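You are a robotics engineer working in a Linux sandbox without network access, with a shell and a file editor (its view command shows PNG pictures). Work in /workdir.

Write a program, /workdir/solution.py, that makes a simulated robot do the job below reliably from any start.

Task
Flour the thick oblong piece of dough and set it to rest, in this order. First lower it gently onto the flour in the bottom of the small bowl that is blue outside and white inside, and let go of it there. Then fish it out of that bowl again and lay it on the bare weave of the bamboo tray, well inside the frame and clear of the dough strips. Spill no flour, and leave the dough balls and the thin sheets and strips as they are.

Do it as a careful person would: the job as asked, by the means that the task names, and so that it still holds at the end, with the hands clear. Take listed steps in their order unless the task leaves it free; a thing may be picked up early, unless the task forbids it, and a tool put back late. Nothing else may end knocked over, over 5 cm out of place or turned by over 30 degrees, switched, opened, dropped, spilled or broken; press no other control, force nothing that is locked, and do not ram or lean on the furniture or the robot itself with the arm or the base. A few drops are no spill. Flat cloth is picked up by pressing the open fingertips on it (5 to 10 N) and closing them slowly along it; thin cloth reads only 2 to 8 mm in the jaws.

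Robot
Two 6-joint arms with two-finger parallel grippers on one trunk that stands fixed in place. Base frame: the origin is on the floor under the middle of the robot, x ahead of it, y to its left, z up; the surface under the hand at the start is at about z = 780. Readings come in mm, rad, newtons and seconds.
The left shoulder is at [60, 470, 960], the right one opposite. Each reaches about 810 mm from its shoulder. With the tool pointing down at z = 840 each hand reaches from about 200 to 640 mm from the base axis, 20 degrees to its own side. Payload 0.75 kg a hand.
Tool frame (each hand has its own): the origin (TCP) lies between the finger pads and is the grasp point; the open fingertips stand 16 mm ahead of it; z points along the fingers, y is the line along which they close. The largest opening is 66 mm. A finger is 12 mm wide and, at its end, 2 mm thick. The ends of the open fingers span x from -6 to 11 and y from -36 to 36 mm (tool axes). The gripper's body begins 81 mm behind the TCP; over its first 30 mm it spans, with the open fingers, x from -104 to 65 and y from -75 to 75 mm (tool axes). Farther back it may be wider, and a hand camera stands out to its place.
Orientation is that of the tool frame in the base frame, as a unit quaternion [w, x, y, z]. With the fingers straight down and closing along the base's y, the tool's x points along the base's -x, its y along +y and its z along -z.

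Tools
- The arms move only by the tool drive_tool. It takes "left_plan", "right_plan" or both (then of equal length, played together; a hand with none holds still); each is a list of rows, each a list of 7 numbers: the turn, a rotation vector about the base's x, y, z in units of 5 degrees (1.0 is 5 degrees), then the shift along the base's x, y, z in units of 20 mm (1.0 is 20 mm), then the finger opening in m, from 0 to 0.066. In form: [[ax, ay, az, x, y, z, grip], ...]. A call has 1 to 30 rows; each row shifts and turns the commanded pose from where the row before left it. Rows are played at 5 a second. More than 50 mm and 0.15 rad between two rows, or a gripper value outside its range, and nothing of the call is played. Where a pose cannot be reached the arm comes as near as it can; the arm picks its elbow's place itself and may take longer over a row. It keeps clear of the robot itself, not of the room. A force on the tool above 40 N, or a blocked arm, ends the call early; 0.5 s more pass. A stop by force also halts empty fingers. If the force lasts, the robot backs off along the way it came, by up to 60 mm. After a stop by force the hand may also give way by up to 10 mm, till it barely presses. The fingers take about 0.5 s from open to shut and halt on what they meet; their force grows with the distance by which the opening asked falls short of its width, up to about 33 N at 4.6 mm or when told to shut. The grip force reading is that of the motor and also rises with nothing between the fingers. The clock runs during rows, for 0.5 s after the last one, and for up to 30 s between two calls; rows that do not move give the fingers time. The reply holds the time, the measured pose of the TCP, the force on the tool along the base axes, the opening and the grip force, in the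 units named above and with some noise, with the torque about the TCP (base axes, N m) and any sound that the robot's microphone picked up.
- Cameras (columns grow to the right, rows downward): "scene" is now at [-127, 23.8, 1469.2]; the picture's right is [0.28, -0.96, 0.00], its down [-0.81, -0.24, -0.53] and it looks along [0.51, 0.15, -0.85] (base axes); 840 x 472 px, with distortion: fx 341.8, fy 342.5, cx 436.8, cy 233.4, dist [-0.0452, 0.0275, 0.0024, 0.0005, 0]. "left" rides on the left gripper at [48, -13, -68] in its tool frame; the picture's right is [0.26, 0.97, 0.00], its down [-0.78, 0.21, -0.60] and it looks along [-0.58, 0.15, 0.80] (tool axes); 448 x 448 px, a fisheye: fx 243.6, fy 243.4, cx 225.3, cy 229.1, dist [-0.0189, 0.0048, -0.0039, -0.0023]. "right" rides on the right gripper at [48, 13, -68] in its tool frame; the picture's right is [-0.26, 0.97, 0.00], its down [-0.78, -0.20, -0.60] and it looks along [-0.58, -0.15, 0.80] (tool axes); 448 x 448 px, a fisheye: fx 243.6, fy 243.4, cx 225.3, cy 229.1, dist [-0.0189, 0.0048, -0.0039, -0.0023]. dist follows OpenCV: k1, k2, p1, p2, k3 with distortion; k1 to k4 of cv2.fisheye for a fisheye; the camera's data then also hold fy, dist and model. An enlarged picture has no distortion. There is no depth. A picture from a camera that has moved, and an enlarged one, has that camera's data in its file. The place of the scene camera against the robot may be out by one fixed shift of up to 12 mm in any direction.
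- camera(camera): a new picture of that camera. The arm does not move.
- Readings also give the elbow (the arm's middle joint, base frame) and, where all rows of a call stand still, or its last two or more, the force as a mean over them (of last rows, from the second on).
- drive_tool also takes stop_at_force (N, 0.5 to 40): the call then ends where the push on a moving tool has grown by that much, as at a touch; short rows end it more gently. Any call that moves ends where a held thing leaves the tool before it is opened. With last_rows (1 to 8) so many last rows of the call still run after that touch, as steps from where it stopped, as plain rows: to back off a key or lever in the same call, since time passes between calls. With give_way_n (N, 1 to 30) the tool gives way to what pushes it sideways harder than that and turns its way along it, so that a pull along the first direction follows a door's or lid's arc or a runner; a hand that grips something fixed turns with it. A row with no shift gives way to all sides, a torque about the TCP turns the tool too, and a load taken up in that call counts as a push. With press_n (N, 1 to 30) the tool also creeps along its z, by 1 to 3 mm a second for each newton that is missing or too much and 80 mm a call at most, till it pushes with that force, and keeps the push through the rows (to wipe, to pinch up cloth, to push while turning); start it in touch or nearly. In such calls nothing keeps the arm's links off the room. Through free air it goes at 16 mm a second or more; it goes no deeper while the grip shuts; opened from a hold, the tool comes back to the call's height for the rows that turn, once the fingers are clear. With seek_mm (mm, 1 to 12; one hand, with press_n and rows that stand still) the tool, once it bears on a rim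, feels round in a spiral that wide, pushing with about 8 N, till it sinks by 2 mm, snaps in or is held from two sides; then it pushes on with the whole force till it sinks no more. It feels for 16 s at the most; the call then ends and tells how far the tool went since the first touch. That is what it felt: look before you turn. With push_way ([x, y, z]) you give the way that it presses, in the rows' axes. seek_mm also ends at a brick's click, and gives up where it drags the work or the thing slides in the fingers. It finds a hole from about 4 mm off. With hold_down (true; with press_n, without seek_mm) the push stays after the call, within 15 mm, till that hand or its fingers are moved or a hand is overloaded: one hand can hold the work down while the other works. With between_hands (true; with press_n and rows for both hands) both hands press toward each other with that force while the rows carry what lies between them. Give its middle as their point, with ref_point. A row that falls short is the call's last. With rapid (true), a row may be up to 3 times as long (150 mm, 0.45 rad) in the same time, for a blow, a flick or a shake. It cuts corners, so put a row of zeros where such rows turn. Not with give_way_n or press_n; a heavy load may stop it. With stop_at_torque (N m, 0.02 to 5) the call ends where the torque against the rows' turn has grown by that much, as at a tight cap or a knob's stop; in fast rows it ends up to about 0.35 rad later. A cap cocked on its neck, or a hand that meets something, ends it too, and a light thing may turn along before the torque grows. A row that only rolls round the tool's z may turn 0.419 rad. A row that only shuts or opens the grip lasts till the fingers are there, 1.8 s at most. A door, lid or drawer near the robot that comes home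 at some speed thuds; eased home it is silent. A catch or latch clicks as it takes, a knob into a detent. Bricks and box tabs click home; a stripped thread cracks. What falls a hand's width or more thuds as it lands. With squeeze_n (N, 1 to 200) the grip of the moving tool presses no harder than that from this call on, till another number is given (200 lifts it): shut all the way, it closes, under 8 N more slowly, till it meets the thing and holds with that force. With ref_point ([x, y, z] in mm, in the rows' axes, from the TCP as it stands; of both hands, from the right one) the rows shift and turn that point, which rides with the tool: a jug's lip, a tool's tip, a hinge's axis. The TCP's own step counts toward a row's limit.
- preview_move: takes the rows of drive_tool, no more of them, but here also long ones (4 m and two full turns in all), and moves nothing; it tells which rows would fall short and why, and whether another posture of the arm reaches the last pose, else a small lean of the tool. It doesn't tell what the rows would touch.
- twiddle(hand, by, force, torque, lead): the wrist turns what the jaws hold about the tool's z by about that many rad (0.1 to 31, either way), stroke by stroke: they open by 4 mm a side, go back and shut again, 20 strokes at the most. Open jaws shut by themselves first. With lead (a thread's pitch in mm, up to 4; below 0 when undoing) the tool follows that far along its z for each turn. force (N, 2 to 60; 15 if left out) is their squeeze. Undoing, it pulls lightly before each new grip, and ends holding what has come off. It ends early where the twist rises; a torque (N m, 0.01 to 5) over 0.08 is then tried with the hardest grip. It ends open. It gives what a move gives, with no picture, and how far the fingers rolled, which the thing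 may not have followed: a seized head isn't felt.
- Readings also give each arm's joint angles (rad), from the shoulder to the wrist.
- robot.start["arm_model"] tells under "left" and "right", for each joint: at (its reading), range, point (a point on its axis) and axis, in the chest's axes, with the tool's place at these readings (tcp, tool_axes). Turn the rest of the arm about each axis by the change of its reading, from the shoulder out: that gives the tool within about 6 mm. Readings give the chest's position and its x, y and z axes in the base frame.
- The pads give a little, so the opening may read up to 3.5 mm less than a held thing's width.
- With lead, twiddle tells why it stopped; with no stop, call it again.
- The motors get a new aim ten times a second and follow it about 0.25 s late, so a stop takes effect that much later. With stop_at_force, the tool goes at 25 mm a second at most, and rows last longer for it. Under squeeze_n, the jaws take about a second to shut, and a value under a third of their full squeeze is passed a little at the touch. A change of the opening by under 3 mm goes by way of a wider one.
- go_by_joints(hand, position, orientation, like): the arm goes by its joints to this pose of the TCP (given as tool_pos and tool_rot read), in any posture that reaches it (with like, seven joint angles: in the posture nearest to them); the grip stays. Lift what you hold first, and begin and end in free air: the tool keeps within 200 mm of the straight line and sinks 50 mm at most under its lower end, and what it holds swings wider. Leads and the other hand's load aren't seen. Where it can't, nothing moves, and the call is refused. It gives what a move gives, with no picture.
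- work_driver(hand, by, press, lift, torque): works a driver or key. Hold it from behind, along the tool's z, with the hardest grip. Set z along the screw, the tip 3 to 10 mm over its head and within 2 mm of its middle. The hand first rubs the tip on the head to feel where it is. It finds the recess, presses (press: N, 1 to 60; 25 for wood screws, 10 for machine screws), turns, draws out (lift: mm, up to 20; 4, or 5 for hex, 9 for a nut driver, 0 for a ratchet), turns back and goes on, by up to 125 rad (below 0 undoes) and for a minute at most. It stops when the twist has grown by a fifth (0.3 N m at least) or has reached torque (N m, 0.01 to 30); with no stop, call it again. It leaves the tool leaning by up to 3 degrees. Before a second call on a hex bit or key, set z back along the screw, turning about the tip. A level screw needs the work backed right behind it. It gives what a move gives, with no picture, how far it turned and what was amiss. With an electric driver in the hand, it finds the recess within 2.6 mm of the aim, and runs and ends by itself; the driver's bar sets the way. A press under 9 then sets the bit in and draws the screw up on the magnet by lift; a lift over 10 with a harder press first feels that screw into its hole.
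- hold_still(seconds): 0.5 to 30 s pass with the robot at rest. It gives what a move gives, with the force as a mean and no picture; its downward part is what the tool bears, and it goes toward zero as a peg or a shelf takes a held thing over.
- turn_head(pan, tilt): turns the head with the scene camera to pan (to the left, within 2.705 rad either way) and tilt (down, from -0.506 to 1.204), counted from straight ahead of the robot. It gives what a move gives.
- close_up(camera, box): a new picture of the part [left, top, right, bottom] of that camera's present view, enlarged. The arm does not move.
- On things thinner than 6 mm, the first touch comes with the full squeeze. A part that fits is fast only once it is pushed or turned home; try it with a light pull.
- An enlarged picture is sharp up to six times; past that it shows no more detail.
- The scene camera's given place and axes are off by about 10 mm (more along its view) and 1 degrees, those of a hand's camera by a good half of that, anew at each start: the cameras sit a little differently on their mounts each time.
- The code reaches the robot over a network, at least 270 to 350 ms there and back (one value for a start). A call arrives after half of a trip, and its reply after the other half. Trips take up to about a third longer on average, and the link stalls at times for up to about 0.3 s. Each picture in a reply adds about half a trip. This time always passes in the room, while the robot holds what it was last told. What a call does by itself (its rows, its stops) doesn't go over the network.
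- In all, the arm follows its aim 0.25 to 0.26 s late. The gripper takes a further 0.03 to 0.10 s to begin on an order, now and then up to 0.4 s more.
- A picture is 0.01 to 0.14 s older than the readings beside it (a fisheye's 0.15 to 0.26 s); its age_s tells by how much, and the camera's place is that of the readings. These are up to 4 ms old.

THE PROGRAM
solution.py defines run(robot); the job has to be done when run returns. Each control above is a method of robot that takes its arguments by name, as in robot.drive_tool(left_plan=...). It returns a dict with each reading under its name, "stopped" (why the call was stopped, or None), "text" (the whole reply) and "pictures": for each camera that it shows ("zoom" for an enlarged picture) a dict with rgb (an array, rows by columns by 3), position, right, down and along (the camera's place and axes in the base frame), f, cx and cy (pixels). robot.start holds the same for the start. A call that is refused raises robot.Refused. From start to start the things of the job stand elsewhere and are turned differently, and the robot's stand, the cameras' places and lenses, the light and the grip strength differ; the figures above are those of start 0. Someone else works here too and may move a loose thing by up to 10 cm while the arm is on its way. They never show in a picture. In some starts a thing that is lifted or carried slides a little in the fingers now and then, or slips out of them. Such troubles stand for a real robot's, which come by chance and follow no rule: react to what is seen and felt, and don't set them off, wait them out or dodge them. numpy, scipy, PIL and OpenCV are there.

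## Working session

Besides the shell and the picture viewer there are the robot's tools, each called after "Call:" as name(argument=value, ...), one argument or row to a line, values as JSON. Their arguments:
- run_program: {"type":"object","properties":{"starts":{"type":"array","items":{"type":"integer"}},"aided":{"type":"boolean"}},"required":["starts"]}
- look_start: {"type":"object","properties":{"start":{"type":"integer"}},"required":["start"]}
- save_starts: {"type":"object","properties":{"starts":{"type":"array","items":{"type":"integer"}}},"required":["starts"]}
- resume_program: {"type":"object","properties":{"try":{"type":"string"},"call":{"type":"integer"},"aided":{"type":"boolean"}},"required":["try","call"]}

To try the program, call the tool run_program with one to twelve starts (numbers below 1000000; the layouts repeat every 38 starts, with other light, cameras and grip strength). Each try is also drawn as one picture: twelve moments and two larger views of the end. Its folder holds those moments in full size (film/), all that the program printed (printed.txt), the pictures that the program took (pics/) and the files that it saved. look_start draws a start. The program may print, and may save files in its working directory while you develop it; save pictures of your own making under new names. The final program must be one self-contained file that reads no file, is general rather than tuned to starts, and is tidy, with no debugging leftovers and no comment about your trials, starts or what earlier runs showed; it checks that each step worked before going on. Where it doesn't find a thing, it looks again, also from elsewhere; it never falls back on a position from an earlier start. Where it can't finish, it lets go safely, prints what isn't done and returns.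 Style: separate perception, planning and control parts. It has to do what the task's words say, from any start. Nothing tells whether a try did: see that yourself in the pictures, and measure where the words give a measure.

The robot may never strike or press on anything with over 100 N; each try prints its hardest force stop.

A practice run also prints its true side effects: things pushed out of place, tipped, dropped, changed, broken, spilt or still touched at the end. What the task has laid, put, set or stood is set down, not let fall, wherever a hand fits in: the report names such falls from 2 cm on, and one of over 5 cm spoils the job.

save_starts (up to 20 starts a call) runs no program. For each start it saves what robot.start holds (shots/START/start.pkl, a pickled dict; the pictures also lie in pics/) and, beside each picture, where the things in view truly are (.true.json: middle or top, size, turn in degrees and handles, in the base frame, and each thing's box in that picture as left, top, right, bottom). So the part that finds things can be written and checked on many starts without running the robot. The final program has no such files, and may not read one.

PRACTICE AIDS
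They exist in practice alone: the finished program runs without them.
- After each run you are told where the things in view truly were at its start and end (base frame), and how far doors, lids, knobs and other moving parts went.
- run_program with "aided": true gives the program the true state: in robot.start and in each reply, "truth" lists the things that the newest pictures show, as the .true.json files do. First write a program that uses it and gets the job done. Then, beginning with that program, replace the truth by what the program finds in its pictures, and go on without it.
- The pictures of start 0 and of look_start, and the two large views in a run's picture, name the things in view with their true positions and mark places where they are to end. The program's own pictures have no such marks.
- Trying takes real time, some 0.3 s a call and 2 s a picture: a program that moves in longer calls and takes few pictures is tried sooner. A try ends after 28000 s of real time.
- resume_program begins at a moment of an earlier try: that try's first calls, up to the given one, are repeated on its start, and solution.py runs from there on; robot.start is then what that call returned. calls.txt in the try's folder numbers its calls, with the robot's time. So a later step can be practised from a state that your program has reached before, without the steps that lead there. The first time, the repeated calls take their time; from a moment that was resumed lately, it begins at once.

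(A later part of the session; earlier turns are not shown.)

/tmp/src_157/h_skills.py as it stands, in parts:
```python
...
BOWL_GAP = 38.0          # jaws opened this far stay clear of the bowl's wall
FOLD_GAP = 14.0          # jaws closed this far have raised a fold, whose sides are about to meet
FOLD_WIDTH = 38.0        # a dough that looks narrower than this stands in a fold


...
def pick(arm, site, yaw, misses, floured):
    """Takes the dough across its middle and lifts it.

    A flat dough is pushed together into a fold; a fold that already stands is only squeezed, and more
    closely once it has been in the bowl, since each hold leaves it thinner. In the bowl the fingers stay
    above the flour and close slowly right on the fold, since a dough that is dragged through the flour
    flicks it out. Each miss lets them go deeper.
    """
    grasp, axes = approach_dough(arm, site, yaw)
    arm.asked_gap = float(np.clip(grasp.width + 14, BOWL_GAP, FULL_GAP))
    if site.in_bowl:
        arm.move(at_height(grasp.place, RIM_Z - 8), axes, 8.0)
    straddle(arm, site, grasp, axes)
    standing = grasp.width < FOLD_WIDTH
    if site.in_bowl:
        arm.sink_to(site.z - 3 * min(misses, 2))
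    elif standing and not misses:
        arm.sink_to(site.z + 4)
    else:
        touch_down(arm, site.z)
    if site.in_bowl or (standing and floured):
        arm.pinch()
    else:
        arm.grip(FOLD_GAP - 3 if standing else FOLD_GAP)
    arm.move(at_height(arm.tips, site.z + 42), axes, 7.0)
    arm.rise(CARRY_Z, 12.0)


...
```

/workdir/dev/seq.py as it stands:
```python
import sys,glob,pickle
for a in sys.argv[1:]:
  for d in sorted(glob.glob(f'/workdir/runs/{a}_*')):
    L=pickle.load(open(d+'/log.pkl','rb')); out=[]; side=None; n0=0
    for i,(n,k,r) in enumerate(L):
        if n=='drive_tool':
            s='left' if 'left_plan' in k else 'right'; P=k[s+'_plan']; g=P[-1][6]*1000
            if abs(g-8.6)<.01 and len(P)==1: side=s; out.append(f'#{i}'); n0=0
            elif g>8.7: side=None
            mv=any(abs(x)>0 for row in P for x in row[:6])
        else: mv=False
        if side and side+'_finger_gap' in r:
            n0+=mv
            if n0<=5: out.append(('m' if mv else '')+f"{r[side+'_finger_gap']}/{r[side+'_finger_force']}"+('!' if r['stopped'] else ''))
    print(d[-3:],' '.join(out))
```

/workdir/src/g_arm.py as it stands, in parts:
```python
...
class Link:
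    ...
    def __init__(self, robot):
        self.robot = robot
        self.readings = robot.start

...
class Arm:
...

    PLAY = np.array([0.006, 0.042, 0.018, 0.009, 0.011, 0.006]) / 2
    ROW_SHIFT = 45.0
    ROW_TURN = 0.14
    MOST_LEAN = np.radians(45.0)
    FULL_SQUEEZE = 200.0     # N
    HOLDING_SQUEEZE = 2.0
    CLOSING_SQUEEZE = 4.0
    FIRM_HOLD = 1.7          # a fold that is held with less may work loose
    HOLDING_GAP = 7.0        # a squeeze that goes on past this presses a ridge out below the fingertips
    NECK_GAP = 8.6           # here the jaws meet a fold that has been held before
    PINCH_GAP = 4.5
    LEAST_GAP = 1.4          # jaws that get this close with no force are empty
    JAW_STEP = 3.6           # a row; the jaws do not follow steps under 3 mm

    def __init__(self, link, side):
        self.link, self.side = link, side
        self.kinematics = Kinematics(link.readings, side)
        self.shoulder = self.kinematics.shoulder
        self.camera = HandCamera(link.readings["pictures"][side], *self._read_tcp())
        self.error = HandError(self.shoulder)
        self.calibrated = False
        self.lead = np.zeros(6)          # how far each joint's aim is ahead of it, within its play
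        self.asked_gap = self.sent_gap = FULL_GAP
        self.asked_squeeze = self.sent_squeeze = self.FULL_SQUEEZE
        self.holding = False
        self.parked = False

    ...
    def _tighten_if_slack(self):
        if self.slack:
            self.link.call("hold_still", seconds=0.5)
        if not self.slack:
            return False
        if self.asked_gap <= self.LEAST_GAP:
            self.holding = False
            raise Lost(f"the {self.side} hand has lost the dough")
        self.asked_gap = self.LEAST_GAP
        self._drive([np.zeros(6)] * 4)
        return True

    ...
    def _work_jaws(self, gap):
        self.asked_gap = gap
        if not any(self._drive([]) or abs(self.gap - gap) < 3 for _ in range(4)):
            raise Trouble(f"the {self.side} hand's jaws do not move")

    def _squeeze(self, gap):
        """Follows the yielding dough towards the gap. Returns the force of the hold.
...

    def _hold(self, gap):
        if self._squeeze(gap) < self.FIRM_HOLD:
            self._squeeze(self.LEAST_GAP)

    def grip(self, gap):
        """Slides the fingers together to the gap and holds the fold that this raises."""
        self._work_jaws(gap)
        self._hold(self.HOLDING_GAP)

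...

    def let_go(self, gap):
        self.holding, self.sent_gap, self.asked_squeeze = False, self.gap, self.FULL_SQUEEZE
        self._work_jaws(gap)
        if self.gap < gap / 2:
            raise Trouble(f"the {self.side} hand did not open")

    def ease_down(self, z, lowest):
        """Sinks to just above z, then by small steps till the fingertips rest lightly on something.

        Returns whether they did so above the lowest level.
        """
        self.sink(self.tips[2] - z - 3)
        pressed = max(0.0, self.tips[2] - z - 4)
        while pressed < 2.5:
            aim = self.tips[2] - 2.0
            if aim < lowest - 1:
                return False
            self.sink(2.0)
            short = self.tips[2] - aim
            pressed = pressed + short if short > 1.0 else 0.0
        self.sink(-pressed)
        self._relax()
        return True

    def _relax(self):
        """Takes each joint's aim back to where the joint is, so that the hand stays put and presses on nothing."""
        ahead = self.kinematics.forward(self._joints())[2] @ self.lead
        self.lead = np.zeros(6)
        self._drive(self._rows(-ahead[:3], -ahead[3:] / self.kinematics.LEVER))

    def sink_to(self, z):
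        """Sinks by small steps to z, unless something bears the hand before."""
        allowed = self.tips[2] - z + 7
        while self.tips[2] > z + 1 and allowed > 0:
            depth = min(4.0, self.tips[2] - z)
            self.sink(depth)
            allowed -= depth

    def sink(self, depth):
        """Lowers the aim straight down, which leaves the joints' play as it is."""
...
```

Call:
resume_program(
  try="158_start1064",
  call=101,
  aided=true,
)

```text
start 1064: the program ran to its end; ended at 180 s after 1 calls; force stops 0; side effects: dough piece is still touched; something was spilt; picture: runs/163_start1064/film.png
truly, at the start (base frame, mm): flattened dough piece middle [427.0, -165.0, 784.0]; cereal bowl middle [283.0, 183.0, 814.0], turned -112.0 degrees; bamboo tray middle [730.0, 472.0, 796.0], turned -90.0 degrees; floury dough bowl middle [608.0, 108.0, 827.0], turned -90.0 degrees; dough lump middle [616.0, 124.0, 827.0]; purple spatula middle [522.0, -246.0, 784.0], turned -151.0 degrees
truly, at the end (base frame, mm): flattened dough piece middle [285.0, 182.0, 809.0]; cereal bowl middle [283.0, 183.0, 814.0], turned -112.0 degrees; bamboo tray middle [730.0, 472.0, 796.0], turned -90.0 degrees; pasta machine crank middle [503.0, -445.0, 871.0], turned to -0.0 degrees (shut 0.0, open 360.0); left fine noodle roller middle [561.0, -585.0, 887.0], turned to 0.0 degrees (shut 0.0, open 360.0); right wide noodle roller middle [562.0, -567.0, 887.0], turned to 0.0 degrees (shut 0.0, open 360.0); right fine noodle roller middle [560.0, -602.0, 887.0], turned to 0.0 degrees (shut 0.0, open 360.0); left wide noodle roller middle [563.0, -550.0, 887.0], turned to 0.0 degrees (shut 0.0, open 360.0); plain roller middle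 [566.0, -498.0, 880.0], turned to -0.0 degrees (shut 0.0, open 360.0); floury dough bowl middle [608.0, 108.0, 827.0], turned -90.0 degrees; dough lump middle [616.0, 124.0, 827.0]; thickness dial middle [668.0, -486.0, 880.0], turned to 45.0 degrees (shut 0.0, open 270.0)
truly, parts that move: pasta machine crank turns from 0 (shut) to 360 (open) degrees: -0 at the start, -0 to -0 on the way, -0 at the end; right wide noodle roller turns from 0 (shut) to 360 (open) degrees: 0 at the start, 0 to 0 on the way, 0 at the end; left fine noodle roller turns from 0 (shut) to 360 (open) degrees: 0 at the start, 0 to 0 on the way, 0 at the end; right fine noodle roller turns from 0 (shut) to 360 (open) degrees: 0 at the start, 0 to 0 on the way, 0 at the end; plain roller turns from 0 (shut) to 360 (open) degrees: -0 at the start, -0 to -0 on the way, -0 at the end; thickness dial turns from 0 (shut) to 270 (open) degrees: 45 at the start, 45 to 45 on the way, 45 at the end; left wide noodle roller turns from 0 (shut) to 360 (open) degrees: 0 at the start, 0 to 0 on the way, 0 at the end
left [283.2, 176.1, 817.2] 2.3 11.5 None [[2.0, 6.0, -8.0]] []
```

Call:
resume_program(
  try="158_start1059",
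  call=123,
  aided=true,
)

```text
start 1059: the program ran to its end; ended at 221 s after 1 calls; force stops 0; side effects: dough piece is still touched; picture: runs/164_start1059/film.png
truly, at the start (base frame, mm): flattened dough piece middle [427.0, -215.0, 784.0]; cereal bowl middle [364.0, 120.0, 814.0], turned -69.0 degrees; bamboo tray middle [730.0, 422.0, 796.0], turned -90.0 degrees; dough lump middle [616.0, 74.0, 827.0]; floury dough bowl middle [608.0, 58.0, 827.0], turned -90.0 degrees
truly, at the end (base frame, mm): flattened dough piece middle [363.0, 118.0, 803.0]; cereal bowl middle [364.0, 120.0, 814.0], turned -69.0 degrees; bamboo tray middle [730.0, 422.0, 796.0], turned -90.0 degrees; floury dough bowl middle [608.0, 58.0, 827.0], turned -90.0 degrees; dough lump middle [616.0, 74.0, 827.0]; pasta machine crank middle [503.0, -495.0, 871.0], turned to -0.0 degrees (shut 0.0, open 360.0); left wide noodle roller middle [563.0, -600.0, 887.0], turned to 0.0 degrees (shut 0.0, open 360.0); right wide noodle roller middle [562.0, -617.0, 887.0], turned to 0.0 degrees (shut 0.0, open 360.0); plain roller middle [566.0, -548.0, 880.0], turned to -0.0 degrees (shut 0.0, open 360.0); left fine noodle roller middle [561.0, -635.0, 887.0], turned to 0.0 degrees (shut 0.0, open 360.0); right fine noodle roller middle [560.0, -652.0, 887.0], turned to 0.0 degrees (shut 0.0, open 360.0); thickness dial middle [668.0, -536.0, 880.0], turned to 45.0 degrees (shut 0.0, open 270.0); purple spatula middle [522.0, -296.0, 784.0], turned -151.0 degrees
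truly, parts that move: pasta machine crank turns from 0 (shut) to 360 (open) degrees: -0 at the start, -0 to -0 on the way, -0 at the end; left wide noodle roller turns from 0 (shut) to 360 (open) degrees: 0 at the start, 0 to 0 on the way, 0 at the end; right wide noodle roller turns from 0 (shut) to 360 (open) degrees: 0 at the start, 0 to 0 on the way, 0 at the end; plain roller turns from 0 (shut) to 360 (open) degrees: -0 at the start, -0 to -0 on the way, -0 at the end; left fine noodle roller turns from 0 (shut) to 360 (open) degrees: 0 at the start, 0 to 0 on the way, 0 at the end; right fine noodle roller turns from 0 (shut) to 360 (open) degrees: 0 at the start, 0 to 0 on the way, 0 at the end; thickness dial turns from 0 (shut) to 270 (open) degrees: 45 at the start, 45 to 45 on the way, 45 at the end
left [364.8, 117.2, 813.0] 8.1 0.3 None [[-2.0, 1.0, -10.0]] []
```

```bash
cd /workdir/dev && python seq.py 157 | cut -c1-150; python - <<'E'
import pickle,glob
for s in ('1050','1051','1052'):
    L=pickle.load(open(f'/workdir/runs/157_start{s}/log.pkl','rb')); out=[]
    for i,(n,k,r) in enumerate(L):
        if n=='drive_tool':
            h='left' if 'left_plan' in k else 'right'; P=k[h+'_plan']; g=P[-1][6]*1000
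            if 6<g<14.5 and abs(g-12.2)>.1 and abs(g-8.6)>.1 and not any(abs(x)>0 for row in P for x in row[:6]): out.append(f"{h[0]}{g:.0f}:{r[h+'_finger_gap']}/{r[h+'_finger_force']}"+('!' if r['stopped'] else ''))
    print(s,*out)
for s in ('1035','1057','1039'):
    L=pickle.load(open(f'/workdir/runs/157_start{s}/log.pkl','rb')); out=[]
    for i,(n,k,r) in enumerate(L):
        if n in('drive_tool','hold_still'):
            if n=='drive_tool': h='left' if 'left_plan' in k else 'right'; g=k[h+'_plan'][-1][6]*1000
            p=r[h+'_tool_pos']
            if 806<p[2]<824 and p[0]<450 and p[1]>-100: out.append(f"{n[0]}{g:.0f}:z{p[2]} F{r[h+'_force'][2]:.0f}"+('!' if r['stopped'] else ''))
    print(s,*out,sep='  ')
E
```

```text
027 #94 8.3/0.9 4.8/2.7 4.8/3.0 4.8/2.7 m4.5/2.4! 4.5/1.9 m4.5/2.4 m4.5/2.6 m4.5/2.1 m4.5/2.2
035 #96 8.1/2.2 5.8/1.9! 5.2/2.0 5.2/2.4 5.2/2.3 m5.2/1.9 m5.2/2.5 m5.2/2.2 m5.2/2.2 m5.2/1.4
039 #99 7.4/2.1 2.7/24.2 5.0/0.8 5.1/0.9 1.6/25.2 1.6/24.6 2.8/5.9! 3.3/2.8 m3.4/2.9 m3.4/3.4 m3.4/3.5 m3.4/3.3 m3.4/3.2
050 #118 8.4/1.1 5.1/1.0! 4.1/2.0 4.1/1.8 4.1/2.4 m4.1/2.1 m4.1/1.5 m4.1/1.6 m4.1/1.8 m4.1/1.9
051 #114 8.1/0.0 1.9/22.5 4.7/1.2 4.7/1.2 1.4/23.5 3.5/2.6! 2.5/5.9 1.1/27.8 m2.7/3.3 m2.7/3.2 m3.3/3.9 m3.3/3.4 m3.3/3.6
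052 #118 8.2/0.7 5.0/3.5 5.0/2.7 5.0/3.1 m5.0/3.1 m5.0/3.4 m5.0/3.0 m5.0/2.5 m5.0/3.2
053 #91 8.5/0.1 4.7/1.7! 4.7/2.2 4.7/1.9 4.7/1.8 m4.7/1.7 m4.7/1.9 m4.7/2.4 m4.7/1.3 m4.7/2.1
054 #95 6.0/3.8 4.8/7.5 5.2/1.7! 5.2/2.4 5.2/1.8 m5.2/2.1 m5.3/2.6 m5.3/2.2 m5.3/2.5 m5.3/2.1
055 #89 8.7/0.1 5.1/1.9 5.1/1.9 5.1/1.4 3.4/6.2 3.4/5.8 3.8/3.2 m3.8/3.2 m3.8/3.2 m3.8/3.9 m3.8/3.4 m3.8/3.3
056 #86 9.1/0.0 4.2/2.8! 4.3/3.0 4.3/3.1 4.3/3.1 m4.3/2.6 m4.3/2.3 m4.3/2.8 m4.3/3.0 m4.3/3.0
057 #89 8.4/1.8 5.9/1.6! 5.4/1.6 5.4/1.3 5.4/1.7 3.7/5.4 3.8/4.1 4.2/2.7 m4.2/3.1 m4.2/3.1 m4.2/2.6 m4.2/2.4 m4.2/2.3
058 #87 6.5/2.9 4.6/1.4 4.8/1.8 4.8/1.8 m4.8/1.9 m4.8/2.3 m4.8/1.6 m4.8/1.8 m4.8/2.1
1050 r14:17.3/0.0 r7:9.2/3.1 r7:9.1/3.0 r7:9.0/3.4 l11:11.1/1.9 l7:7.0/2.9 l7:7.0/3.3 l7:7.1/2.8!
1051 r14:12.9/2.4 r7:8.6/4.0 r7:8.5/3.2 r7:8.4/2.8 l11:10.7/0.2 l7:7.0/3.4 l7:6.9/3.2 l7:6.9/3.2
1052 r14:13.1/1.7 r7:8.7/3.8 r7:8.2/2.8 r7:8.0/2.3 l11:10.0/1.1 l7:8.8/2.9 l7:6.9/2.0! l7:6.9/2.5
1035  d7:z818.3 F4  d38:z812.6 F-0  d38:z821.7 F6  d16:z818.6 F4  d12:z818.2 F2  d9:z818.0 F2  d4:z818.0 F1!  h4:z817.8 F0  d4:z817.7 F0  d4:z817.7 F1
1057  d7:z821.8 F6  d7:z819.3 F6  d38:z812.2 F2  d38:z822.6 F6  d38:z819.6 F6  d16:z817.0 F4  d12:z816.9 F3  d9:z816.7 F4  d4:z816.5 F-0!  h4:z816.7 F1  d4:z816.8 F0  d4:z816.8 F1  d1:z816.9 F0  d1:z816.9 F1  d1:z817.0 F0
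1039  d7:z823.7 F5  d7:z820.6 F5  d7:z816.6 F5  d7:z814.1 F6  d38:z812.1 F4  d38:z823.7 F4  d38:z823.1 F6  d38:z818.8 F6  d38:z816.0 F5  d16:z812.3 F4  d12:z810.3 F5  d9:z809.8 F2  d4:z809.5 F3  d4:z809.3 F2  d4:z809.1 F2  d1:z809.0 F2  d1:z808.9 F2  d1:z808.7 F0!  h1:z808.6 F0
```

```bash
cd /workdir && python - <<'E'
p='src/g_arm.py'; s=open(p).read()
def rep(a,b):
    global s
    assert s.count(a)==1,a
    s=s.replace(a,b)
a=s.index('    FIRM_HOLD = '); b=s.index('\n    def __init__(self, link, side):')
s=s[:a]+'''    FIRM_HOLD = 1.3          # a thin fold that is held with less may work loose
    NECK_GAP = 8.6           # here the jaws meet a fold that has been held before
    PINCH_GAP = 4.5          # jaws that get closer than this with no force are empty
    LEAST_STEP = 3.1         # the jaws do not follow smaller steps
    JAW_STEP = 3.6           # a row
'''+s[b:]
rep("if self.asked_gap <= self.LEAST_GAP:","if self.asked_gap < self.PINCH_GAP:")
rep("        self.asked_gap = self.LEAST_GAP\n","        self.asked_gap -= self.LEAST_STEP\n")
a=s.index('    def _hold(self, gap):'); b=s.index('    def let_go(self, gap):')
s=s[:a]+'''    def grip(self, sliding_gap, holding_gap):
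        """Slides the fingers together, which raises a fold, and holds that."""
        self._work_jaws(sliding_gap)
        self._squeeze(holding_gap)

    def pinch(self):
        """Closes on a standing fold by steps, so as not to jolt it, and more closely if the hold is weak."""
        for steps in (2, 1, 0):
            self._work_jaws(self.NECK_GAP + steps * self.JAW_STEP)
        if self._squeeze(self.PINCH_GAP) < self.FIRM_HOLD:
            self._squeeze(self.PINCH_GAP - self.LEAST_STEP)

'''+s[b:]
rep('''            allowed -= depth
''','''            allowed -= depth
        self._relax()
''')
rep("so that the hand stays put and presses on nothing.","so that the hand neither creeps nor presses.")
# keep the private helper ahead of its users
a=s.index('    def _relax(self):'); b=s.index('    def sink_to(self, z):')
blk=s[a:b]; s=s[:a]+s[b:]
rep('    def ease_down(self, z, lowest):',blk+'    def ease_down(self, z, lowest):')
open(p,'w').write(s)

p='src/h_skills.py'; s=open(p).read()
rep('''FOLD_GAP = 14.0          # jaws closed this far have raised a fold, whose sides are about to meet
''','''FOLD_GAP = 14.0          # jaws closed this far have raised a fold, whose sides are about to meet
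HOLDING_GAP = 8.2        # a fold that is squeezed much thinner than this stirs up the flour
''')
rep("arm.sink_to(site.z - 3 * min(misses, 2))","arm.sink_to(site.z - 3 * (1 + min(misses, 2)))")
rep("        arm.sink_to(site.z + 4)\n","        arm.sink_to(site.z + 2)\n")
rep('''    else:
        arm.grip(FOLD_GAP - 3 if standing else FOLD_GAP)
''','''    elif standing:
        arm.grip(FOLD_GAP - 3, HOLDING_GAP - 1.2)
    else:
        arm.grip(FOLD_GAP, HOLDING_GAP)
''')
open(p,'w').write(s)
E
grep -n "BOWL_Z =" src/a_head.py; sed -i 's/if g<8:/if g<8.4:/' dev/hf.py; dev/build.sh && python - <<'E'
# untried start numbers with far-bowl (hand-over) layouts
print([s+38 for s in (1059,1063,1064,1067,1070,1050,1051,1052,1040,1045)])
E
```

```text
23:BOWL_Z = TABLE_Z + 23.0              # fingertips this high stay out of the flour that the dough rests on
1447 solution.py
[1097, 1101, 1102, 1105, 1108, 1088, 1089, 1090, 1078, 1083]
```

Call:
run_program(
  starts=[1059,1064,1070,1097,1101,1102,1105,1108,1088,1089,1078,1083],
)

```text
start 1059: the program ran to its end; ended at 255 s after 147 calls; force stops 0; side effects: none; picture: runs/165_start1059/film.png
truly, at the start (base frame, mm): flattened dough piece middle [427.0, -215.0, 784.0]; cereal bowl middle [364.0, 120.0, 814.0], turned -69.0 degrees; bamboo tray middle [730.0, 422.0, 796.0], turned -90.0 degrees; dough lump middle [616.0, 74.0, 827.0]; floury dough bowl middle [608.0, 58.0, 827.0], turned -90.0 degrees
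truly, at the end (base frame, mm): flattened dough piece middle [661.0, 443.0, 796.0]; cereal bowl middle [364.0, 120.0, 814.0], turned -69.0 degrees; bamboo tray middle [730.0, 422.0, 796.0], turned -90.0 degrees; pasta machine crank middle [503.0, -495.0, 871.0], turned to -0.0 degrees (shut 0.0, open 360.0); left wide noodle roller middle [563.0, -600.0, 887.0], turned to 0.0 degrees (shut 0.0, open 360.0); right wide noodle roller middle [562.0, -617.0, 887.0], turned to 0.0 degrees (shut 0.0, open 360.0); plain roller middle [566.0, -548.0, 880.0], turned to -0.0 degrees (shut 0.0, open 360.0); left fine noodle roller middle [561.0, -635.0, 887.0], turned to 0.0 degrees (shut 0.0, open 360.0); right fine noodle roller middle [560.0, -652.0, 887.0], turned to 0.0 degrees (shut 0.0, open 360.0); thickness dial middle [668.0, -536.0, 880.0], turned to 45.0 degrees (shut 0.0, open 270.0)
truly, parts that move: pasta machine crank turns from 0 (shut) to 360 (open) degrees: -0 at the start, -0 to -0 on the way, -0 at the end; plain roller turns from 0 (shut) to 360 (open) degrees: -0 at the start, -0 to -0 on the way, -0 at the end; left wide noodle roller turns from 0 (shut) to 360 (open) degrees: 0 at the start, 0 to 0 on the way, 0 at the end; right wide noodle roller turns from 0 (shut) to 360 (open) degrees: 0 at the start, 0 to 0 on the way, 0 at the end; right fine noodle roller turns from 0 (shut) to 360 (open) degrees: 0 at the start, 0 to 0 on the way, 0 at the end; thickness dial turns from 0 (shut) to 270 (open) degrees: 45 at the start, 45 to 45 on the way, 45 at the end; left fine noodle roller turns from 0 (shut) to 360 (open) degrees: 0 at the start, 0 to 0 on the way, 0 at the end

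start 1064: the program ran to its end; ended at 255 s after 149 calls; force stops 0; side effects: none; picture: runs/165_start1064/film.png
truly, at the start (base frame, mm): flattened dough piece middle [427.0, -165.0, 784.0]; cereal bowl middle [283.0, 183.0, 814.0], turned -112.0 degrees; bamboo tray middle [730.0, 472.0, 796.0], turned -90.0 degrees; floury dough bowl middle [608.0, 108.0, 827.0], turned -90.0 degrees; dough lump middle [616.0, 124.0, 827.0]; purple spatula middle [522.0, -246.0, 784.0], turned -151.0 degrees
truly, at the end (base frame, mm): flattened dough piece middle [662.0, 478.0, 797.0]; cereal bowl middle [283.0, 183.0, 814.0], turned -112.0 degrees; bamboo tray middle [730.0, 472.0, 796.0], turned -90.0 degrees; pasta machine crank middle [503.0, -445.0, 871.0], turned to -0.0 degrees (shut 0.0, open 360.0); left fine noodle roller middle [561.0, -585.0, 887.0], turned to 0.0 degrees (shut 0.0, open 360.0); right wide noodle roller middle [562.0, -567.0, 887.0], turned to 0.0 degrees (shut 0.0, open 360.0); right fine noodle roller middle [560.0, -602.0, 887.0], turned to 0.0 degrees (shut 0.0, open 360.0); left wide noodle roller middle [563.0, -550.0, 887.0], turned to 0.0 degrees (shut 0.0, open 360.0); plain roller middle [566.0, -498.0, 880.0], turned to -0.0 degrees (shut 0.0, open 360.0); thickness dial middle [668.0, -486.0, 880.0], turned to 45.0 degrees (shut 0.0, open 270.0)
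truly, parts that move: pasta machine crank turns from 0 (shut) to 360 (open) degrees: -0 at the start, -0 to -0 on the way, -0 at the end; right wide noodle roller turns from 0 (shut) to 360 (open) degrees: 0 at the start, 0 to 0 on the way, 0 at the end; left fine noodle roller turns from 0 (shut) to 360 (open) degrees: 0 at the start, 0 to 0 on the way, 0 at the end; right fine noodle roller turns from 0 (shut) to 360 (open) degrees: 0 at the start, 0 to 0 on the way, 0 at the end; plain roller turns from 0 (shut) to 360 (open) degrees: -0 at the start, -0 to -0 on the way, -0 at the end; thickness dial turns from 0 (shut) to 270 (open) degrees: 45 at the start, 45 to 45 on the way, 45 at the end; left wide noodle roller turns from 0 (shut) to 360 (open) degrees: 0 at the start, 0 to 0 on the way, 0 at the end

start 1070: the program ran to its end; ended at 277 s after 157 calls; force stops 0; side effects: none; picture: runs/165_start1070/film.png
truly, at the start (base frame, mm): flattened dough piece middle [427.0, -215.0, 784.0]; cereal bowl middle [328.0, 155.0, 814.0], turned 115.0 degrees; bamboo tray middle [730.0, 422.0, 796.0], turned -90.0 degrees; floury dough bowl middle [608.0, 58.0, 827.0], turned -90.0 degrees; dough lump middle [616.0, 74.0, 827.0]
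truly, at the end (base frame, mm): flattened dough piece middle [665.0, 458.0, 797.0]; cereal bowl middle [328.0, 155.0, 814.0], turned 115.0 degrees; bamboo tray middle [730.0, 422.0, 796.0], turned -90.0 degrees; pasta machine crank middle [503.0, -495.0, 871.0], turned to -0.0 degrees (shut 0.0, open 360.0); left wide noodle roller middle [563.0, -600.0, 887.0], turned to 0.0 degrees (shut 0.0, open 360.0); right wide noodle roller middle [562.0, -617.0, 887.0], turned to 0.0 degrees (shut 0.0, open 360.0); plain roller middle [566.0, -548.0, 880.0], turned to -0.0 degrees (shut 0.0, open 360.0); left fine noodle roller middle [561.0, -635.0, 887.0], turned to 0.0 degrees (shut 0.0, open 360.0); right fine noodle roller middle [560.0, -652.0, 887.0], turned to 0.0 degrees (shut 0.0, open 360.0); thickness dial middle [668.0, -536.0, 880.0], turned to 45.0 degrees (shut 0.0, open 270.0)
truly, parts that move: pasta machine crank turns from 0 (shut) to 360 (open) degrees: -0 at the start, -0 to -0 on the way, -0 at the end; right wide noodle roller turns from 0 (shut) to 360 (open) degrees: 0 at the start, 0 to 0 on the way, 0 at the end; plain roller turns from 0 (shut) to 360 (open) degrees: -0 at the start, -0 to -0 on the way, -0 at the end; right fine noodle roller turns from 0 (shut) to 360 (open) degrees: 0 at the start, 0 to 0 on the way, 0 at the end; thickness dial turns from 0 (shut) to 270 (open) degrees: 45 at the start, 45 to 45 on the way, 45 at the end; left wide noodle roller turns from 0 (shut) to 360 (open) degrees: 0 at the start, 0 to 0 on the way, 0 at the end; left fine noodle roller turns from 0 (shut) to 360 (open) degrees: 0 at the start, 0 to 0 on the way, 0 at the end

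start 1097: the program ran to its end; ended at 268 s after 147 calls; force stops 0; side effects: none; picture: runs/165_start1097/film.png
truly, at the start (base frame, mm): flattened dough piece middle [427.0, -215.0, 784.0]; cereal bowl middle [364.0, 120.0, 814.0], turned -69.0 degrees; bamboo tray middle [730.0, 422.0, 796.0], turned -90.0 degrees; floury dough bowl middle [608.0, 58.0, 827.0], turned -90.0 degrees; dough lump middle [616.0, 74.0, 827.0]; purple spatula middle [522.0, -296.0, 784.0], turned -151.0 degrees
truly, at the end (base frame, mm): flattened dough piece middle [663.0, 463.0, 797.0]; cereal bowl middle [364.0, 120.0, 814.0], turned -69.0 degrees; bamboo tray middle [730.0, 422.0, 796.0], turned -90.0 degrees; pasta machine crank middle [503.0, -495.0, 871.0], turned to -0.0 degrees (shut 0.0, open 360.0); left wide noodle roller middle [563.0, -600.0, 887.0], turned to 0.0 degrees (shut 0.0, open 360.0); right wide noodle roller middle [562.0, -617.0, 887.0], turned to 0.0 degrees (shut 0.0, open 360.0); plain roller middle [566.0, -548.0, 880.0], turned to -0.0 degrees (shut 0.0, open 360.0); left fine noodle roller middle [561.0, -635.0, 887.0], turned to 0.0 degrees (shut 0.0, open 360.0); right fine noodle roller middle [560.0, -652.0, 887.0], turned to 0.0 degrees (shut 0.0, open 360.0); thickness dial middle [668.0, -536.0, 880.0], turned to 45.0 degrees (shut 0.0, open 270.0)
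truly, parts that move: pasta machine crank turns from 0 (shut) to 360 (open) degrees: -0 at the start, -0 to -0 on the way, -0 at the end; left wide noodle roller turns from 0 (shut) to 360 (open) degrees: 0 at the start, 0 to 0 on the way, 0 at the end; right wide noodle roller turns from 0 (shut) to 360 (open) degrees: 0 at the start, 0 to 0 on the way, 0 at the end; plain roller turns from 0 (shut) to 360 (open) degrees: -0 at the start, -0 to -0 on the way, -0 at the end; left fine noodle roller turns from 0 (shut) to 360 (open) degrees: 0 at the start, 0 to 0 on the way, 0 at the end; right fine noodle roller turns from 0 (shut) to 360 (open) degrees: 0 at the start, 0 to 0 on the way, 0 at the end; thickness dial turns from 0 (shut) to 270 (open) degrees: 45 at the start, 45 to 45 on the way, 45 at the end

start 1101: the program ran to its end; ended at 256 s after 147 calls; force stops 0; side effects: something was spilt; picture: runs/165_start1101/film.png
truly, at the start (base frame, mm): flattened dough piece middle [477.0, -215.0, 784.0]; cereal bowl middle [394.0, 103.0, 814.0], turned -168.0 degrees; bamboo tray middle [780.0, 422.0, 796.0], turned -90.0 degrees; floury dough bowl middle [658.0, 58.0, 827.0], turned -90.0 degrees; dough lump middle [666.0, 74.0, 827.0]; purple spatula middle [572.0, -296.0, 784.0], turned -151.0 degrees
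truly, at the end (base frame, mm): flattened dough piece middle [684.0, 476.0, 797.0]; cereal bowl middle [394.0, 103.0, 814.0], turned -168.0 degrees; bamboo tray middle [780.0, 422.0, 796.0], turned -90.0 degrees; pasta machine crank middle [553.0, -495.0, 871.0], turned to -0.0 degrees (shut 0.0, open 360.0); left wide noodle roller middle [613.0, -600.0, 887.0], turned to 0.0 degrees (shut 0.0, open 360.0); right wide noodle roller middle [612.0, -617.0, 887.0], turned to 0.0 degrees (shut 0.0, open 360.0); left fine noodle roller middle [611.0, -635.0, 887.0], turned to 0.0 degrees (shut 0.0, open 360.0); plain roller middle [616.0, -548.0, 880.0], turned to -0.0 degrees (shut 0.0, open 360.0); right fine noodle roller middle [610.0, -652.0, 887.0], turned to 0.0 degrees (shut 0.0, open 360.0)
truly, parts that move: pasta machine crank turns from 0 (shut) to 360 (open) degrees: -0 at the start, -0 to -0 on the way, -0 at the end; right wide noodle roller turns from 0 (shut) to 360 (open) degrees: 0 at the start, 0 to 0 on the way, 0 at the end; plain roller turns from 0 (shut) to 360 (open) degrees: -0 at the start, -0 to -0 on the way, -0 at the end; right fine noodle roller turns from 0 (shut) to 360 (open) degrees: 0 at the start, 0 to 0 on the way, 0 at the end; thickness dial turns from 0 (shut) to 270 (open) degrees: 45 at the start, 45 to 45 on the way, 45 at the end; kitchen scale tare button slides from 0 (shut) to 2 (open) mm: -0 at the start, -0 to -0 on the way, -0 at the end; left wide noodle roller turns from 0 (shut) to 360 (open) degrees: 0 at the start, 0 to 0 on the way, 0 at the end; left fine noodle roller turns from 0 (shut) to 360 (open) degrees: 0 at the start, 0 to 0 on the way, 0 at the end

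start 1102: the program ran to its end; ended at 262 s after 146 calls; force stops 0; side effects: none; picture: runs/165_start1102/film.png
truly, at the start (base frame, mm): flattened dough piece middle [427.0, -165.0, 784.0]; cereal bowl middle [283.0, 183.0, 814.0], turned -112.0 degrees; bamboo tray middle [730.0, 473.0, 796.0], turned -90.0 degrees; floury dough bowl middle [608.0, 108.0, 827.0], turned -90.0 degrees; purple spatula middle [522.0, -246.0, 784.0], turned -151.0 degrees; dough lump middle [616.0, 124.0, 827.0]
truly, at the end (base frame, mm): flattened dough piece middle [666.0, 495.0, 797.0]; cereal bowl middle [283.0, 183.0, 814.0], turned -112.0 degrees; bamboo tray middle [730.0, 473.0, 796.0], turned -90.0 degrees; pasta machine crank middle [503.0, -445.0, 871.0], turned to -0.0 degrees (shut 0.0, open 360.0); left fine noodle roller middle [561.0, -585.0, 887.0], turned to 0.0 degrees (shut 0.0, open 360.0); right wide noodle roller middle [562.0, -566.0, 887.0], turned to 0.0 degrees (shut 0.0, open 360.0); right fine noodle roller middle [560.0, -602.0, 887.0], turned to 0.0 degrees (shut 0.0, open 360.0); left wide noodle roller middle [563.0, -549.0, 887.0], turned to 0.0 degrees (shut 0.0, open 360.0); plain roller middle [566.0, -498.0, 880.0], turned to -0.0 degrees (shut 0.0, open 360.0); thickness dial middle [668.0, -486.0, 880.0], turned to 45.0 degrees (shut 0.0, open 270.0)
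truly, parts that move: pasta machine crank turns from 0 (shut) to 360 (open) degrees: -0 at the start, -0 to -0 on the way, -0 at the end; right wide noodle roller turns from 0 (shut) to 360 (open) degrees: 0 at the start, 0 to 0 on the way, 0 at the end; right fine noodle roller turns from 0 (shut) to 360 (open) degrees: 0 at the start, 0 to 0 on the way, 0 at the end; plain roller turns from 0 (shut) to 360 (open) degrees: -0 at the start, -0 to -0 on the way, -0 at the end; thickness dial turns from 0 (shut) to 270 (open) degrees: 45 at the start, 45 to 45 on the way, 45 at the end; left fine noodle roller turns from 0 (shut) to 360 (open) degrees: 0 at the start, 0 to 0 on the way, 0 at the end; left wide noodle roller turns from 0 (shut) to 360 (open) degrees: 0 at the start, 0 to 0 on the way, 0 at the end

start 1105: the program ran to its end; ended at 252 s after 143 calls; force stops 0; side effects: none; picture: runs/165_start1105/film.png
truly, at the start (base frame, mm): flattened dough piece middle [427.0, -215.0, 784.0]; cereal bowl middle [303.0, 143.0, 814.0], turned -30.0 degrees; bamboo tray middle [680.0, 440.0, 796.0], turned -95.0 degrees; floury dough bowl middle [608.0, 58.0, 827.0], turned -90.0 degrees; dough lump middle [616.0, 74.0, 827.0]
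truly, at the end (base frame, mm): flattened dough piece middle [623.0, 496.0, 797.0]; cereal bowl middle [303.0, 143.0, 814.0], turned -30.0 degrees; bamboo tray middle [680.0, 440.0, 796.0], turned -95.0 degrees; pasta machine crank middle [503.0, -495.0, 871.0], turned to -0.0 degrees (shut 0.0, open 360.0); left wide noodle roller middle [563.0, -599.0, 887.0], turned to 0.0 degrees (shut 0.0, open 360.0); right wide noodle roller middle [562.0, -616.0, 887.0], turned to 0.0 degrees (shut 0.0, open 360.0); left fine noodle roller middle [561.0, -635.0, 887.0], turned to 0.0 degrees (shut 0.0, open 360.0); plain roller middle [566.0, -548.0, 880.0], turned to -0.0 degrees (shut 0.0, open 360.0); right fine noodle roller middle [560.0, -652.0, 887.0], turned to 0.0 degrees (shut 0.0, open 360.0); thickness dial middle [668.0, -536.0, 880.0], turned to 45.0 degrees (shut 0.0, open 270.0)
truly, parts that move: pasta machine crank turns from 0 (shut) to 360 (open) degrees: -0 at the start, -0 to -0 on the way, -0 at the end; right wide noodle roller turns from 0 (shut) to 360 (open) degrees: 0 at the start, 0 to 0 on the way, 0 at the end; plain roller turns from 0 (shut) to 360 (open) degrees: -0 at the start, -0 to -0 on the way, -0 at the end; right fine noodle roller turns from 0 (shut) to 360 (open) degrees: 0 at the start, 0 to 0 on the way, 0 at the end; thickness dial turns from 0 (shut) to 270 (open) degrees: 45 at the start, 45 to 45 on the way, 45 at the end; left wide noodle roller turns from 0 (shut) to 360 (open) degrees: 0 at the start, 0 to 0 on the way, 0 at the end; left fine noodle roller turns from 0 (shut) to 360 (open) degrees: 0 at the start, 0 to 0 on the way, 0 at the end

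start 1108: the program ran to its end; ended at 246 s after 145 calls; force stops 0; side effects: none; picture: runs/165_start1108/film.png
truly, at the start (base frame, mm): flattened dough piece middle [427.0, -215.0, 784.0]; cereal bowl middle [328.0, 155.0, 814.0], turned 115.0 degrees; bamboo tray middle [730.0, 422.0, 796.0], turned -90.0 degrees; floury dough bowl middle [608.0, 58.0, 827.0], turned -90.0 degrees; dough lump middle [616.0, 74.0, 827.0]; purple spatula middle [522.0, -296.0, 784.0], turned -151.0 degrees
truly, at the end (base frame, mm): flattened dough piece middle [667.0, 466.0, 797.0]; cereal bowl middle [328.0, 155.0, 814.0], turned 115.0 degrees; bamboo tray middle [730.0, 422.0, 796.0], turned -90.0 degrees; pasta machine crank middle [503.0, -495.0, 871.0], turned to -0.0 degrees (shut 0.0, open 360.0); left wide noodle roller middle [563.0, -600.0, 887.0], turned to 0.0 degrees (shut 0.0, open 360.0); right wide noodle roller middle [562.0, -617.0, 887.0], turned to 0.0 degrees (shut 0.0, open 360.0); left fine noodle roller middle [561.0, -635.0, 887.0], turned to 0.0 degrees (shut 0.0, open 360.0); plain roller middle [566.0, -548.0, 880.0], turned to -0.0 degrees (shut 0.0, open 360.0); right fine noodle roller middle [560.0, -652.0, 887.0], turned to 0.0 degrees (shut 0.0, open 360.0); thickness dial middle [668.0, -536.0, 880.0], turned to 45.0 degrees (shut 0.0, open 270.0)
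truly, parts that move: pasta machine crank turns from 0 (shut) to 360 (open) degrees: -0 at the start, -0 to -0 on the way, -0 at the end; right wide noodle roller turns from 0 (shut) to 360 (open) degrees: 0 at the start, 0 to 0 on the way, 0 at the end; plain roller turns from 0 (shut) to 360 (open) degrees: -0 at the start, -0 to -0 on the way, -0 at the end; left fine noodle roller turns from 0 (shut) to 360 (open) degrees: 0 at the start, 0 to 0 on the way, 0 at the end; right fine noodle roller turns from 0 (shut) to 360 (open) degrees: 0 at the start, 0 to 0 on the way, 0 at the end; thickness dial turns from 0 (shut) to 270 (open) degrees: 45 at the start, 45 to 45 on the way, 45 at the end; left wide noodle roller turns from 0 (shut) to 360 (open) degrees: 0 at the start, 0 to 0 on the way, 0 at the end

start 1088: the program ran to its end; ended at 273 s after 155 calls; force stops 0; side effects: none; picture: runs/165_start1088/film.png
truly, at the start (base frame, mm): flattened dough piece middle [427.0, -215.0, 784.0]; cereal bowl middle [376.0, 146.0, 814.0], turned -96.0 degrees; bamboo tray middle [730.0, 422.0, 796.0], turned -90.0 degrees; floury dough bowl middle [608.0, 58.0, 827.0], turned -90.0 degrees; dough lump middle [616.0, 74.0, 827.0]; purple spatula middle [522.0, -296.0, 784.0], turned -151.0 degrees
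truly, at the end (base frame, mm): flattened dough piece middle [664.0, 472.0, 798.0]; cereal bowl middle [376.0, 146.0, 814.0], turned -96.0 degrees; bamboo tray middle [730.0, 422.0, 796.0], turned -90.0 degrees; pasta machine crank middle [503.0, -495.0, 871.0], turned to -0.0 degrees (shut 0.0, open 360.0); left wide noodle roller middle [563.0, -600.0, 887.0], turned to 0.0 degrees (shut 0.0, open 360.0); right wide noodle roller middle [562.0, -617.0, 887.0], turned to 0.0 degrees (shut 0.0, open 360.0); plain roller middle [566.0, -548.0, 880.0], turned to -0.0 degrees (shut 0.0, open 360.0); left fine noodle roller middle [561.0, -635.0, 887.0], turned to 0.0 degrees (shut 0.0, open 360.0); right fine noodle roller middle [560.0, -652.0, 887.0], turned to 0.0 degrees (shut 0.0, open 360.0); thickness dial middle [668.0, -536.0, 880.0], turned to 45.0 degrees (shut 0.0, open 270.0)
truly, parts that move: pasta machine crank turns from 0 (shut) to 360 (open) degrees: -0 at the start, -0 to -0 on the way, -0 at the end; thickness dial turns from 0 (shut) to 270 (open) degrees: 45 at the start, 45 to 45 on the way, 45 at the end; right wide noodle roller turns from 0 (shut) to 360 (open) degrees: 0 at the start, 0 to 0 on the way, 0 at the end; plain roller turns from 0 (shut) to 360 (open) degrees: -0 at the start, -0 to -0 on the way, -0 at the end; right fine noodle roller turns from 0 (shut) to 360 (open) degrees: 0 at the start, 0 to 0 on the way, 0 at the end; left wide noodle roller turns from 0 (shut) to 360 (open) degrees: 0 at the start, 0 to 0 on the way, 0 at the end; left fine noodle roller turns from 0 (shut) to 360 (open) degrees: 0 at the start, 0 to 0 on the way, 0 at the end

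start 1089: the program ran to its end; ended at 244 s after 144 calls; force stops 0; side effects: none; picture: runs/165_start1089/film.png
truly, at the start (base frame, mm): flattened dough piece middle [427.0, -215.0, 784.0]; cereal bowl middle [347.0, 143.0, 814.0], turned -83.0 degrees; bamboo tray middle [683.0, 469.0, 796.0], turned -89.0 degrees; floury dough bowl middle [608.0, 58.0, 827.0], turned -90.0 degrees; dough lump middle [616.0, 74.0, 827.0]; purple spatula middle [522.0, -296.0, 784.0], turned -151.0 degrees
truly, at the end (base frame, mm): flattened dough piece middle [617.0, 504.0, 798.0]; cereal bowl middle [347.0, 143.0, 814.0], turned -83.0 degrees; bamboo tray middle [683.0, 469.0, 796.0], turned -89.0 degrees; pasta machine crank middle [503.0, -495.0, 871.0], turned to -0.0 degrees (shut 0.0, open 360.0); left wide noodle roller middle [563.0, -600.0, 887.0], turned to 0.0 degrees (shut 0.0, open 360.0); right wide noodle roller middle [562.0, -617.0, 887.0], turned to 0.0 degrees (shut 0.0, open 360.0); left fine noodle roller middle [561.0, -635.0, 887.0], turned to 0.0 degrees (shut 0.0, open 360.0); plain roller middle [566.0, -548.0, 880.0], turned to -0.0 degrees (shut 0.0, open 360.0); right fine noodle roller middle [560.0, -652.0, 887.0], turned to 0.0 degrees (shut 0.0, open 360.0); thickness dial middle [668.0, -536.0, 880.0], turned to 45.0 degrees (shut 0.0, open 270.0)
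truly, parts that move: pasta machine crank turns from 0 (shut) to 360 (open) degrees: -0 at the start, -0 to -0 on the way, -0 at the end; right wide noodle roller turns from 0 (shut) to 360 (open) degrees: 0 at the start, 0 to 0 on the way, 0 at the end; plain roller turns from 0 (shut) to 360 (open) degrees: -0 at the start, -0 to -0 on the way, -0 at the end; right fine noodle roller turns from 0 (shut) to 360 (open) degrees: 0 at the start, 0 to 0 on the way, 0 at the end; thickness dial turns from 0 (shut) to 270 (open) degrees: 45 at the start, 45 to 45 on the way, 45 at the end; left wide noodle roller turns from 0 (shut) to 360 (open) degrees: 0 at the start, 0 to 0 on the way, 0 at the end; left fine noodle roller turns from 0 (shut) to 360 (open) degrees: 0 at the start, 0 to 0 on the way, 0 at the end

start 1078: the program ran to its end; ended at 267 s after 150 calls; force stops 0; side effects: none; picture: runs/165_start1078/film.png
truly, at the start (base frame, mm): flattened dough piece middle [427.0, -265.0, 784.0]; cereal bowl middle [361.0, -108.0, 814.0], turned 54.0 degrees; bamboo tray middle [730.0, 373.0, 796.0], turned -90.0 degrees; dough lump middle [616.0, 24.0, 827.0]; floury dough bowl middle [608.0, 8.0, 827.0], turned -90.0 degrees; purple spatula middle [522.0, -346.0, 784.0], turned -151.0 degrees
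truly, at the end (base frame, mm): flattened dough piece middle [666.0, 416.0, 797.0]; cereal bowl middle [361.0, -108.0, 814.0], turned 54.0 degrees; bamboo tray middle [730.0, 373.0, 796.0], turned -90.0 degrees; pasta machine crank middle [503.0, -545.0, 871.0], turned to -0.0 degrees (shut 0.0, open 360.0); plain roller middle [566.0, -598.0, 880.0], turned to -0.0 degrees (shut 0.0, open 360.0); left wide noodle roller middle [563.0, -649.0, 887.0], turned to 0.0 degrees (shut 0.0, open 360.0); right wide noodle roller middle [562.0, -666.0, 887.0], turned to 0.0 degrees (shut 0.0, open 360.0); left fine noodle roller middle [561.0, -685.0, 887.0], turned to 0.0 degrees (shut 0.0, open 360.0); right fine noodle roller middle [560.0, -702.0, 887.0], turned to 0.0 degrees (shut 0.0, open 360.0); thickness dial middle [668.0, -586.0, 880.0], turned to 45.0 degrees (shut 0.0, open 270.0); purple spatula middle [522.0, -346.0, 784.0], turned -151.0 degrees
truly, parts that move: pasta machine crank turns from 0 (shut) to 360 (open) degrees: -0 at the start, -0 to -0 on the way, -0 at the end; plain roller turns from 0 (shut) to 360 (open) degrees: -0 at the start, -0 to -0 on the way, -0 at the end; left wide noodle roller turns from 0 (shut) to 360 (open) degrees: 0 at the start, 0 to 0 on the way, 0 at the end; right wide noodle roller turns from 0 (shut) to 360 (open) degrees: 0 at the start, 0 to 0 on the way, 0 at the end; left fine noodle roller turns from 0 (shut) to 360 (open) degrees: 0 at the start, 0 to 0 on the way, 0 at the end; right fine noodle roller turns from 0 (shut) to 360 (open) degrees: 0 at the start, 0 to 0 on the way, 0 at the end; thickness dial turns from 0 (shut) to 270 (open) degrees: 45 at the start, 45 to 45 on the way, 45 at the end

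start 1083: the program ran to its end; ended at 258 s after 150 calls; force stops 0; side effects: none; picture: runs/165_start1083/film.png
truly, at the start (base frame, mm): flattened dough piece middle [477.0, -265.0, 784.0]; cereal bowl middle [436.0, -109.0, 814.0], turned -1.0 degrees; bamboo tray middle [780.0, 372.0, 796.0], turned -90.0 degrees; purple spatula middle [572.0, -346.0, 784.0], turned -151.0 degrees; floury dough bowl middle [658.0, 8.0, 827.0], turned -90.0 degrees; dough lump middle [666.0, 24.0, 827.0]
truly, at the end (base frame, mm): flattened dough piece middle [671.0, 453.0, 797.0]; cereal bowl middle [436.0, -109.0, 814.0], turned -1.0 degrees; bamboo tray middle [780.0, 372.0, 796.0], turned -90.0 degrees; pasta machine crank middle [553.0, -545.0, 871.0], turned to -0.0 degrees (shut 0.0, open 360.0); plain roller middle [616.0, -598.0, 880.0], turned to -0.0 degrees (shut 0.0, open 360.0); left wide noodle roller middle [613.0, -650.0, 887.0], turned to 0.0 degrees (shut 0.0, open 360.0); right wide noodle roller middle [612.0, -667.0, 887.0], turned to 0.0 degrees (shut 0.0, open 360.0); left fine noodle roller middle [611.0, -685.0, 887.0], turned to 0.0 degrees (shut 0.0, open 360.0); right fine noodle roller middle [610.0, -702.0, 887.0], turned to 0.0 degrees (shut 0.0, open 360.0)
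truly, parts that move: pasta machine crank turns from 0 (shut) to 360 (open) degrees: -0 at the start, -0 to -0 on the way, -0 at the end; plain roller turns from 0 (shut) to 360 (open) degrees: -0 at the start, -0 to -0 on the way, -0 at the end; right wide noodle roller turns from 0 (shut) to 360 (open) degrees: 0 at the start, 0 to 0 on the way, 0 at the end; right fine noodle roller turns from 0 (shut) to 360 (open) degrees: 0 at the start, 0 to 0 on the way, 0 at the end; kitchen scale tare button slides from 0 (shut) to 2 (open) mm: -0 at the start, -0 to -0 on the way, -0 at the end; left wide noodle roller turns from 0 (shut) to 360 (open) degrees: 0 at the start, 0 to 0 on the way, 0 at the end; left fine noodle roller turns from 0 (shut) to 360 (open) degrees: 0 at the start, 0 to 0 on the way, 0 at the end
```

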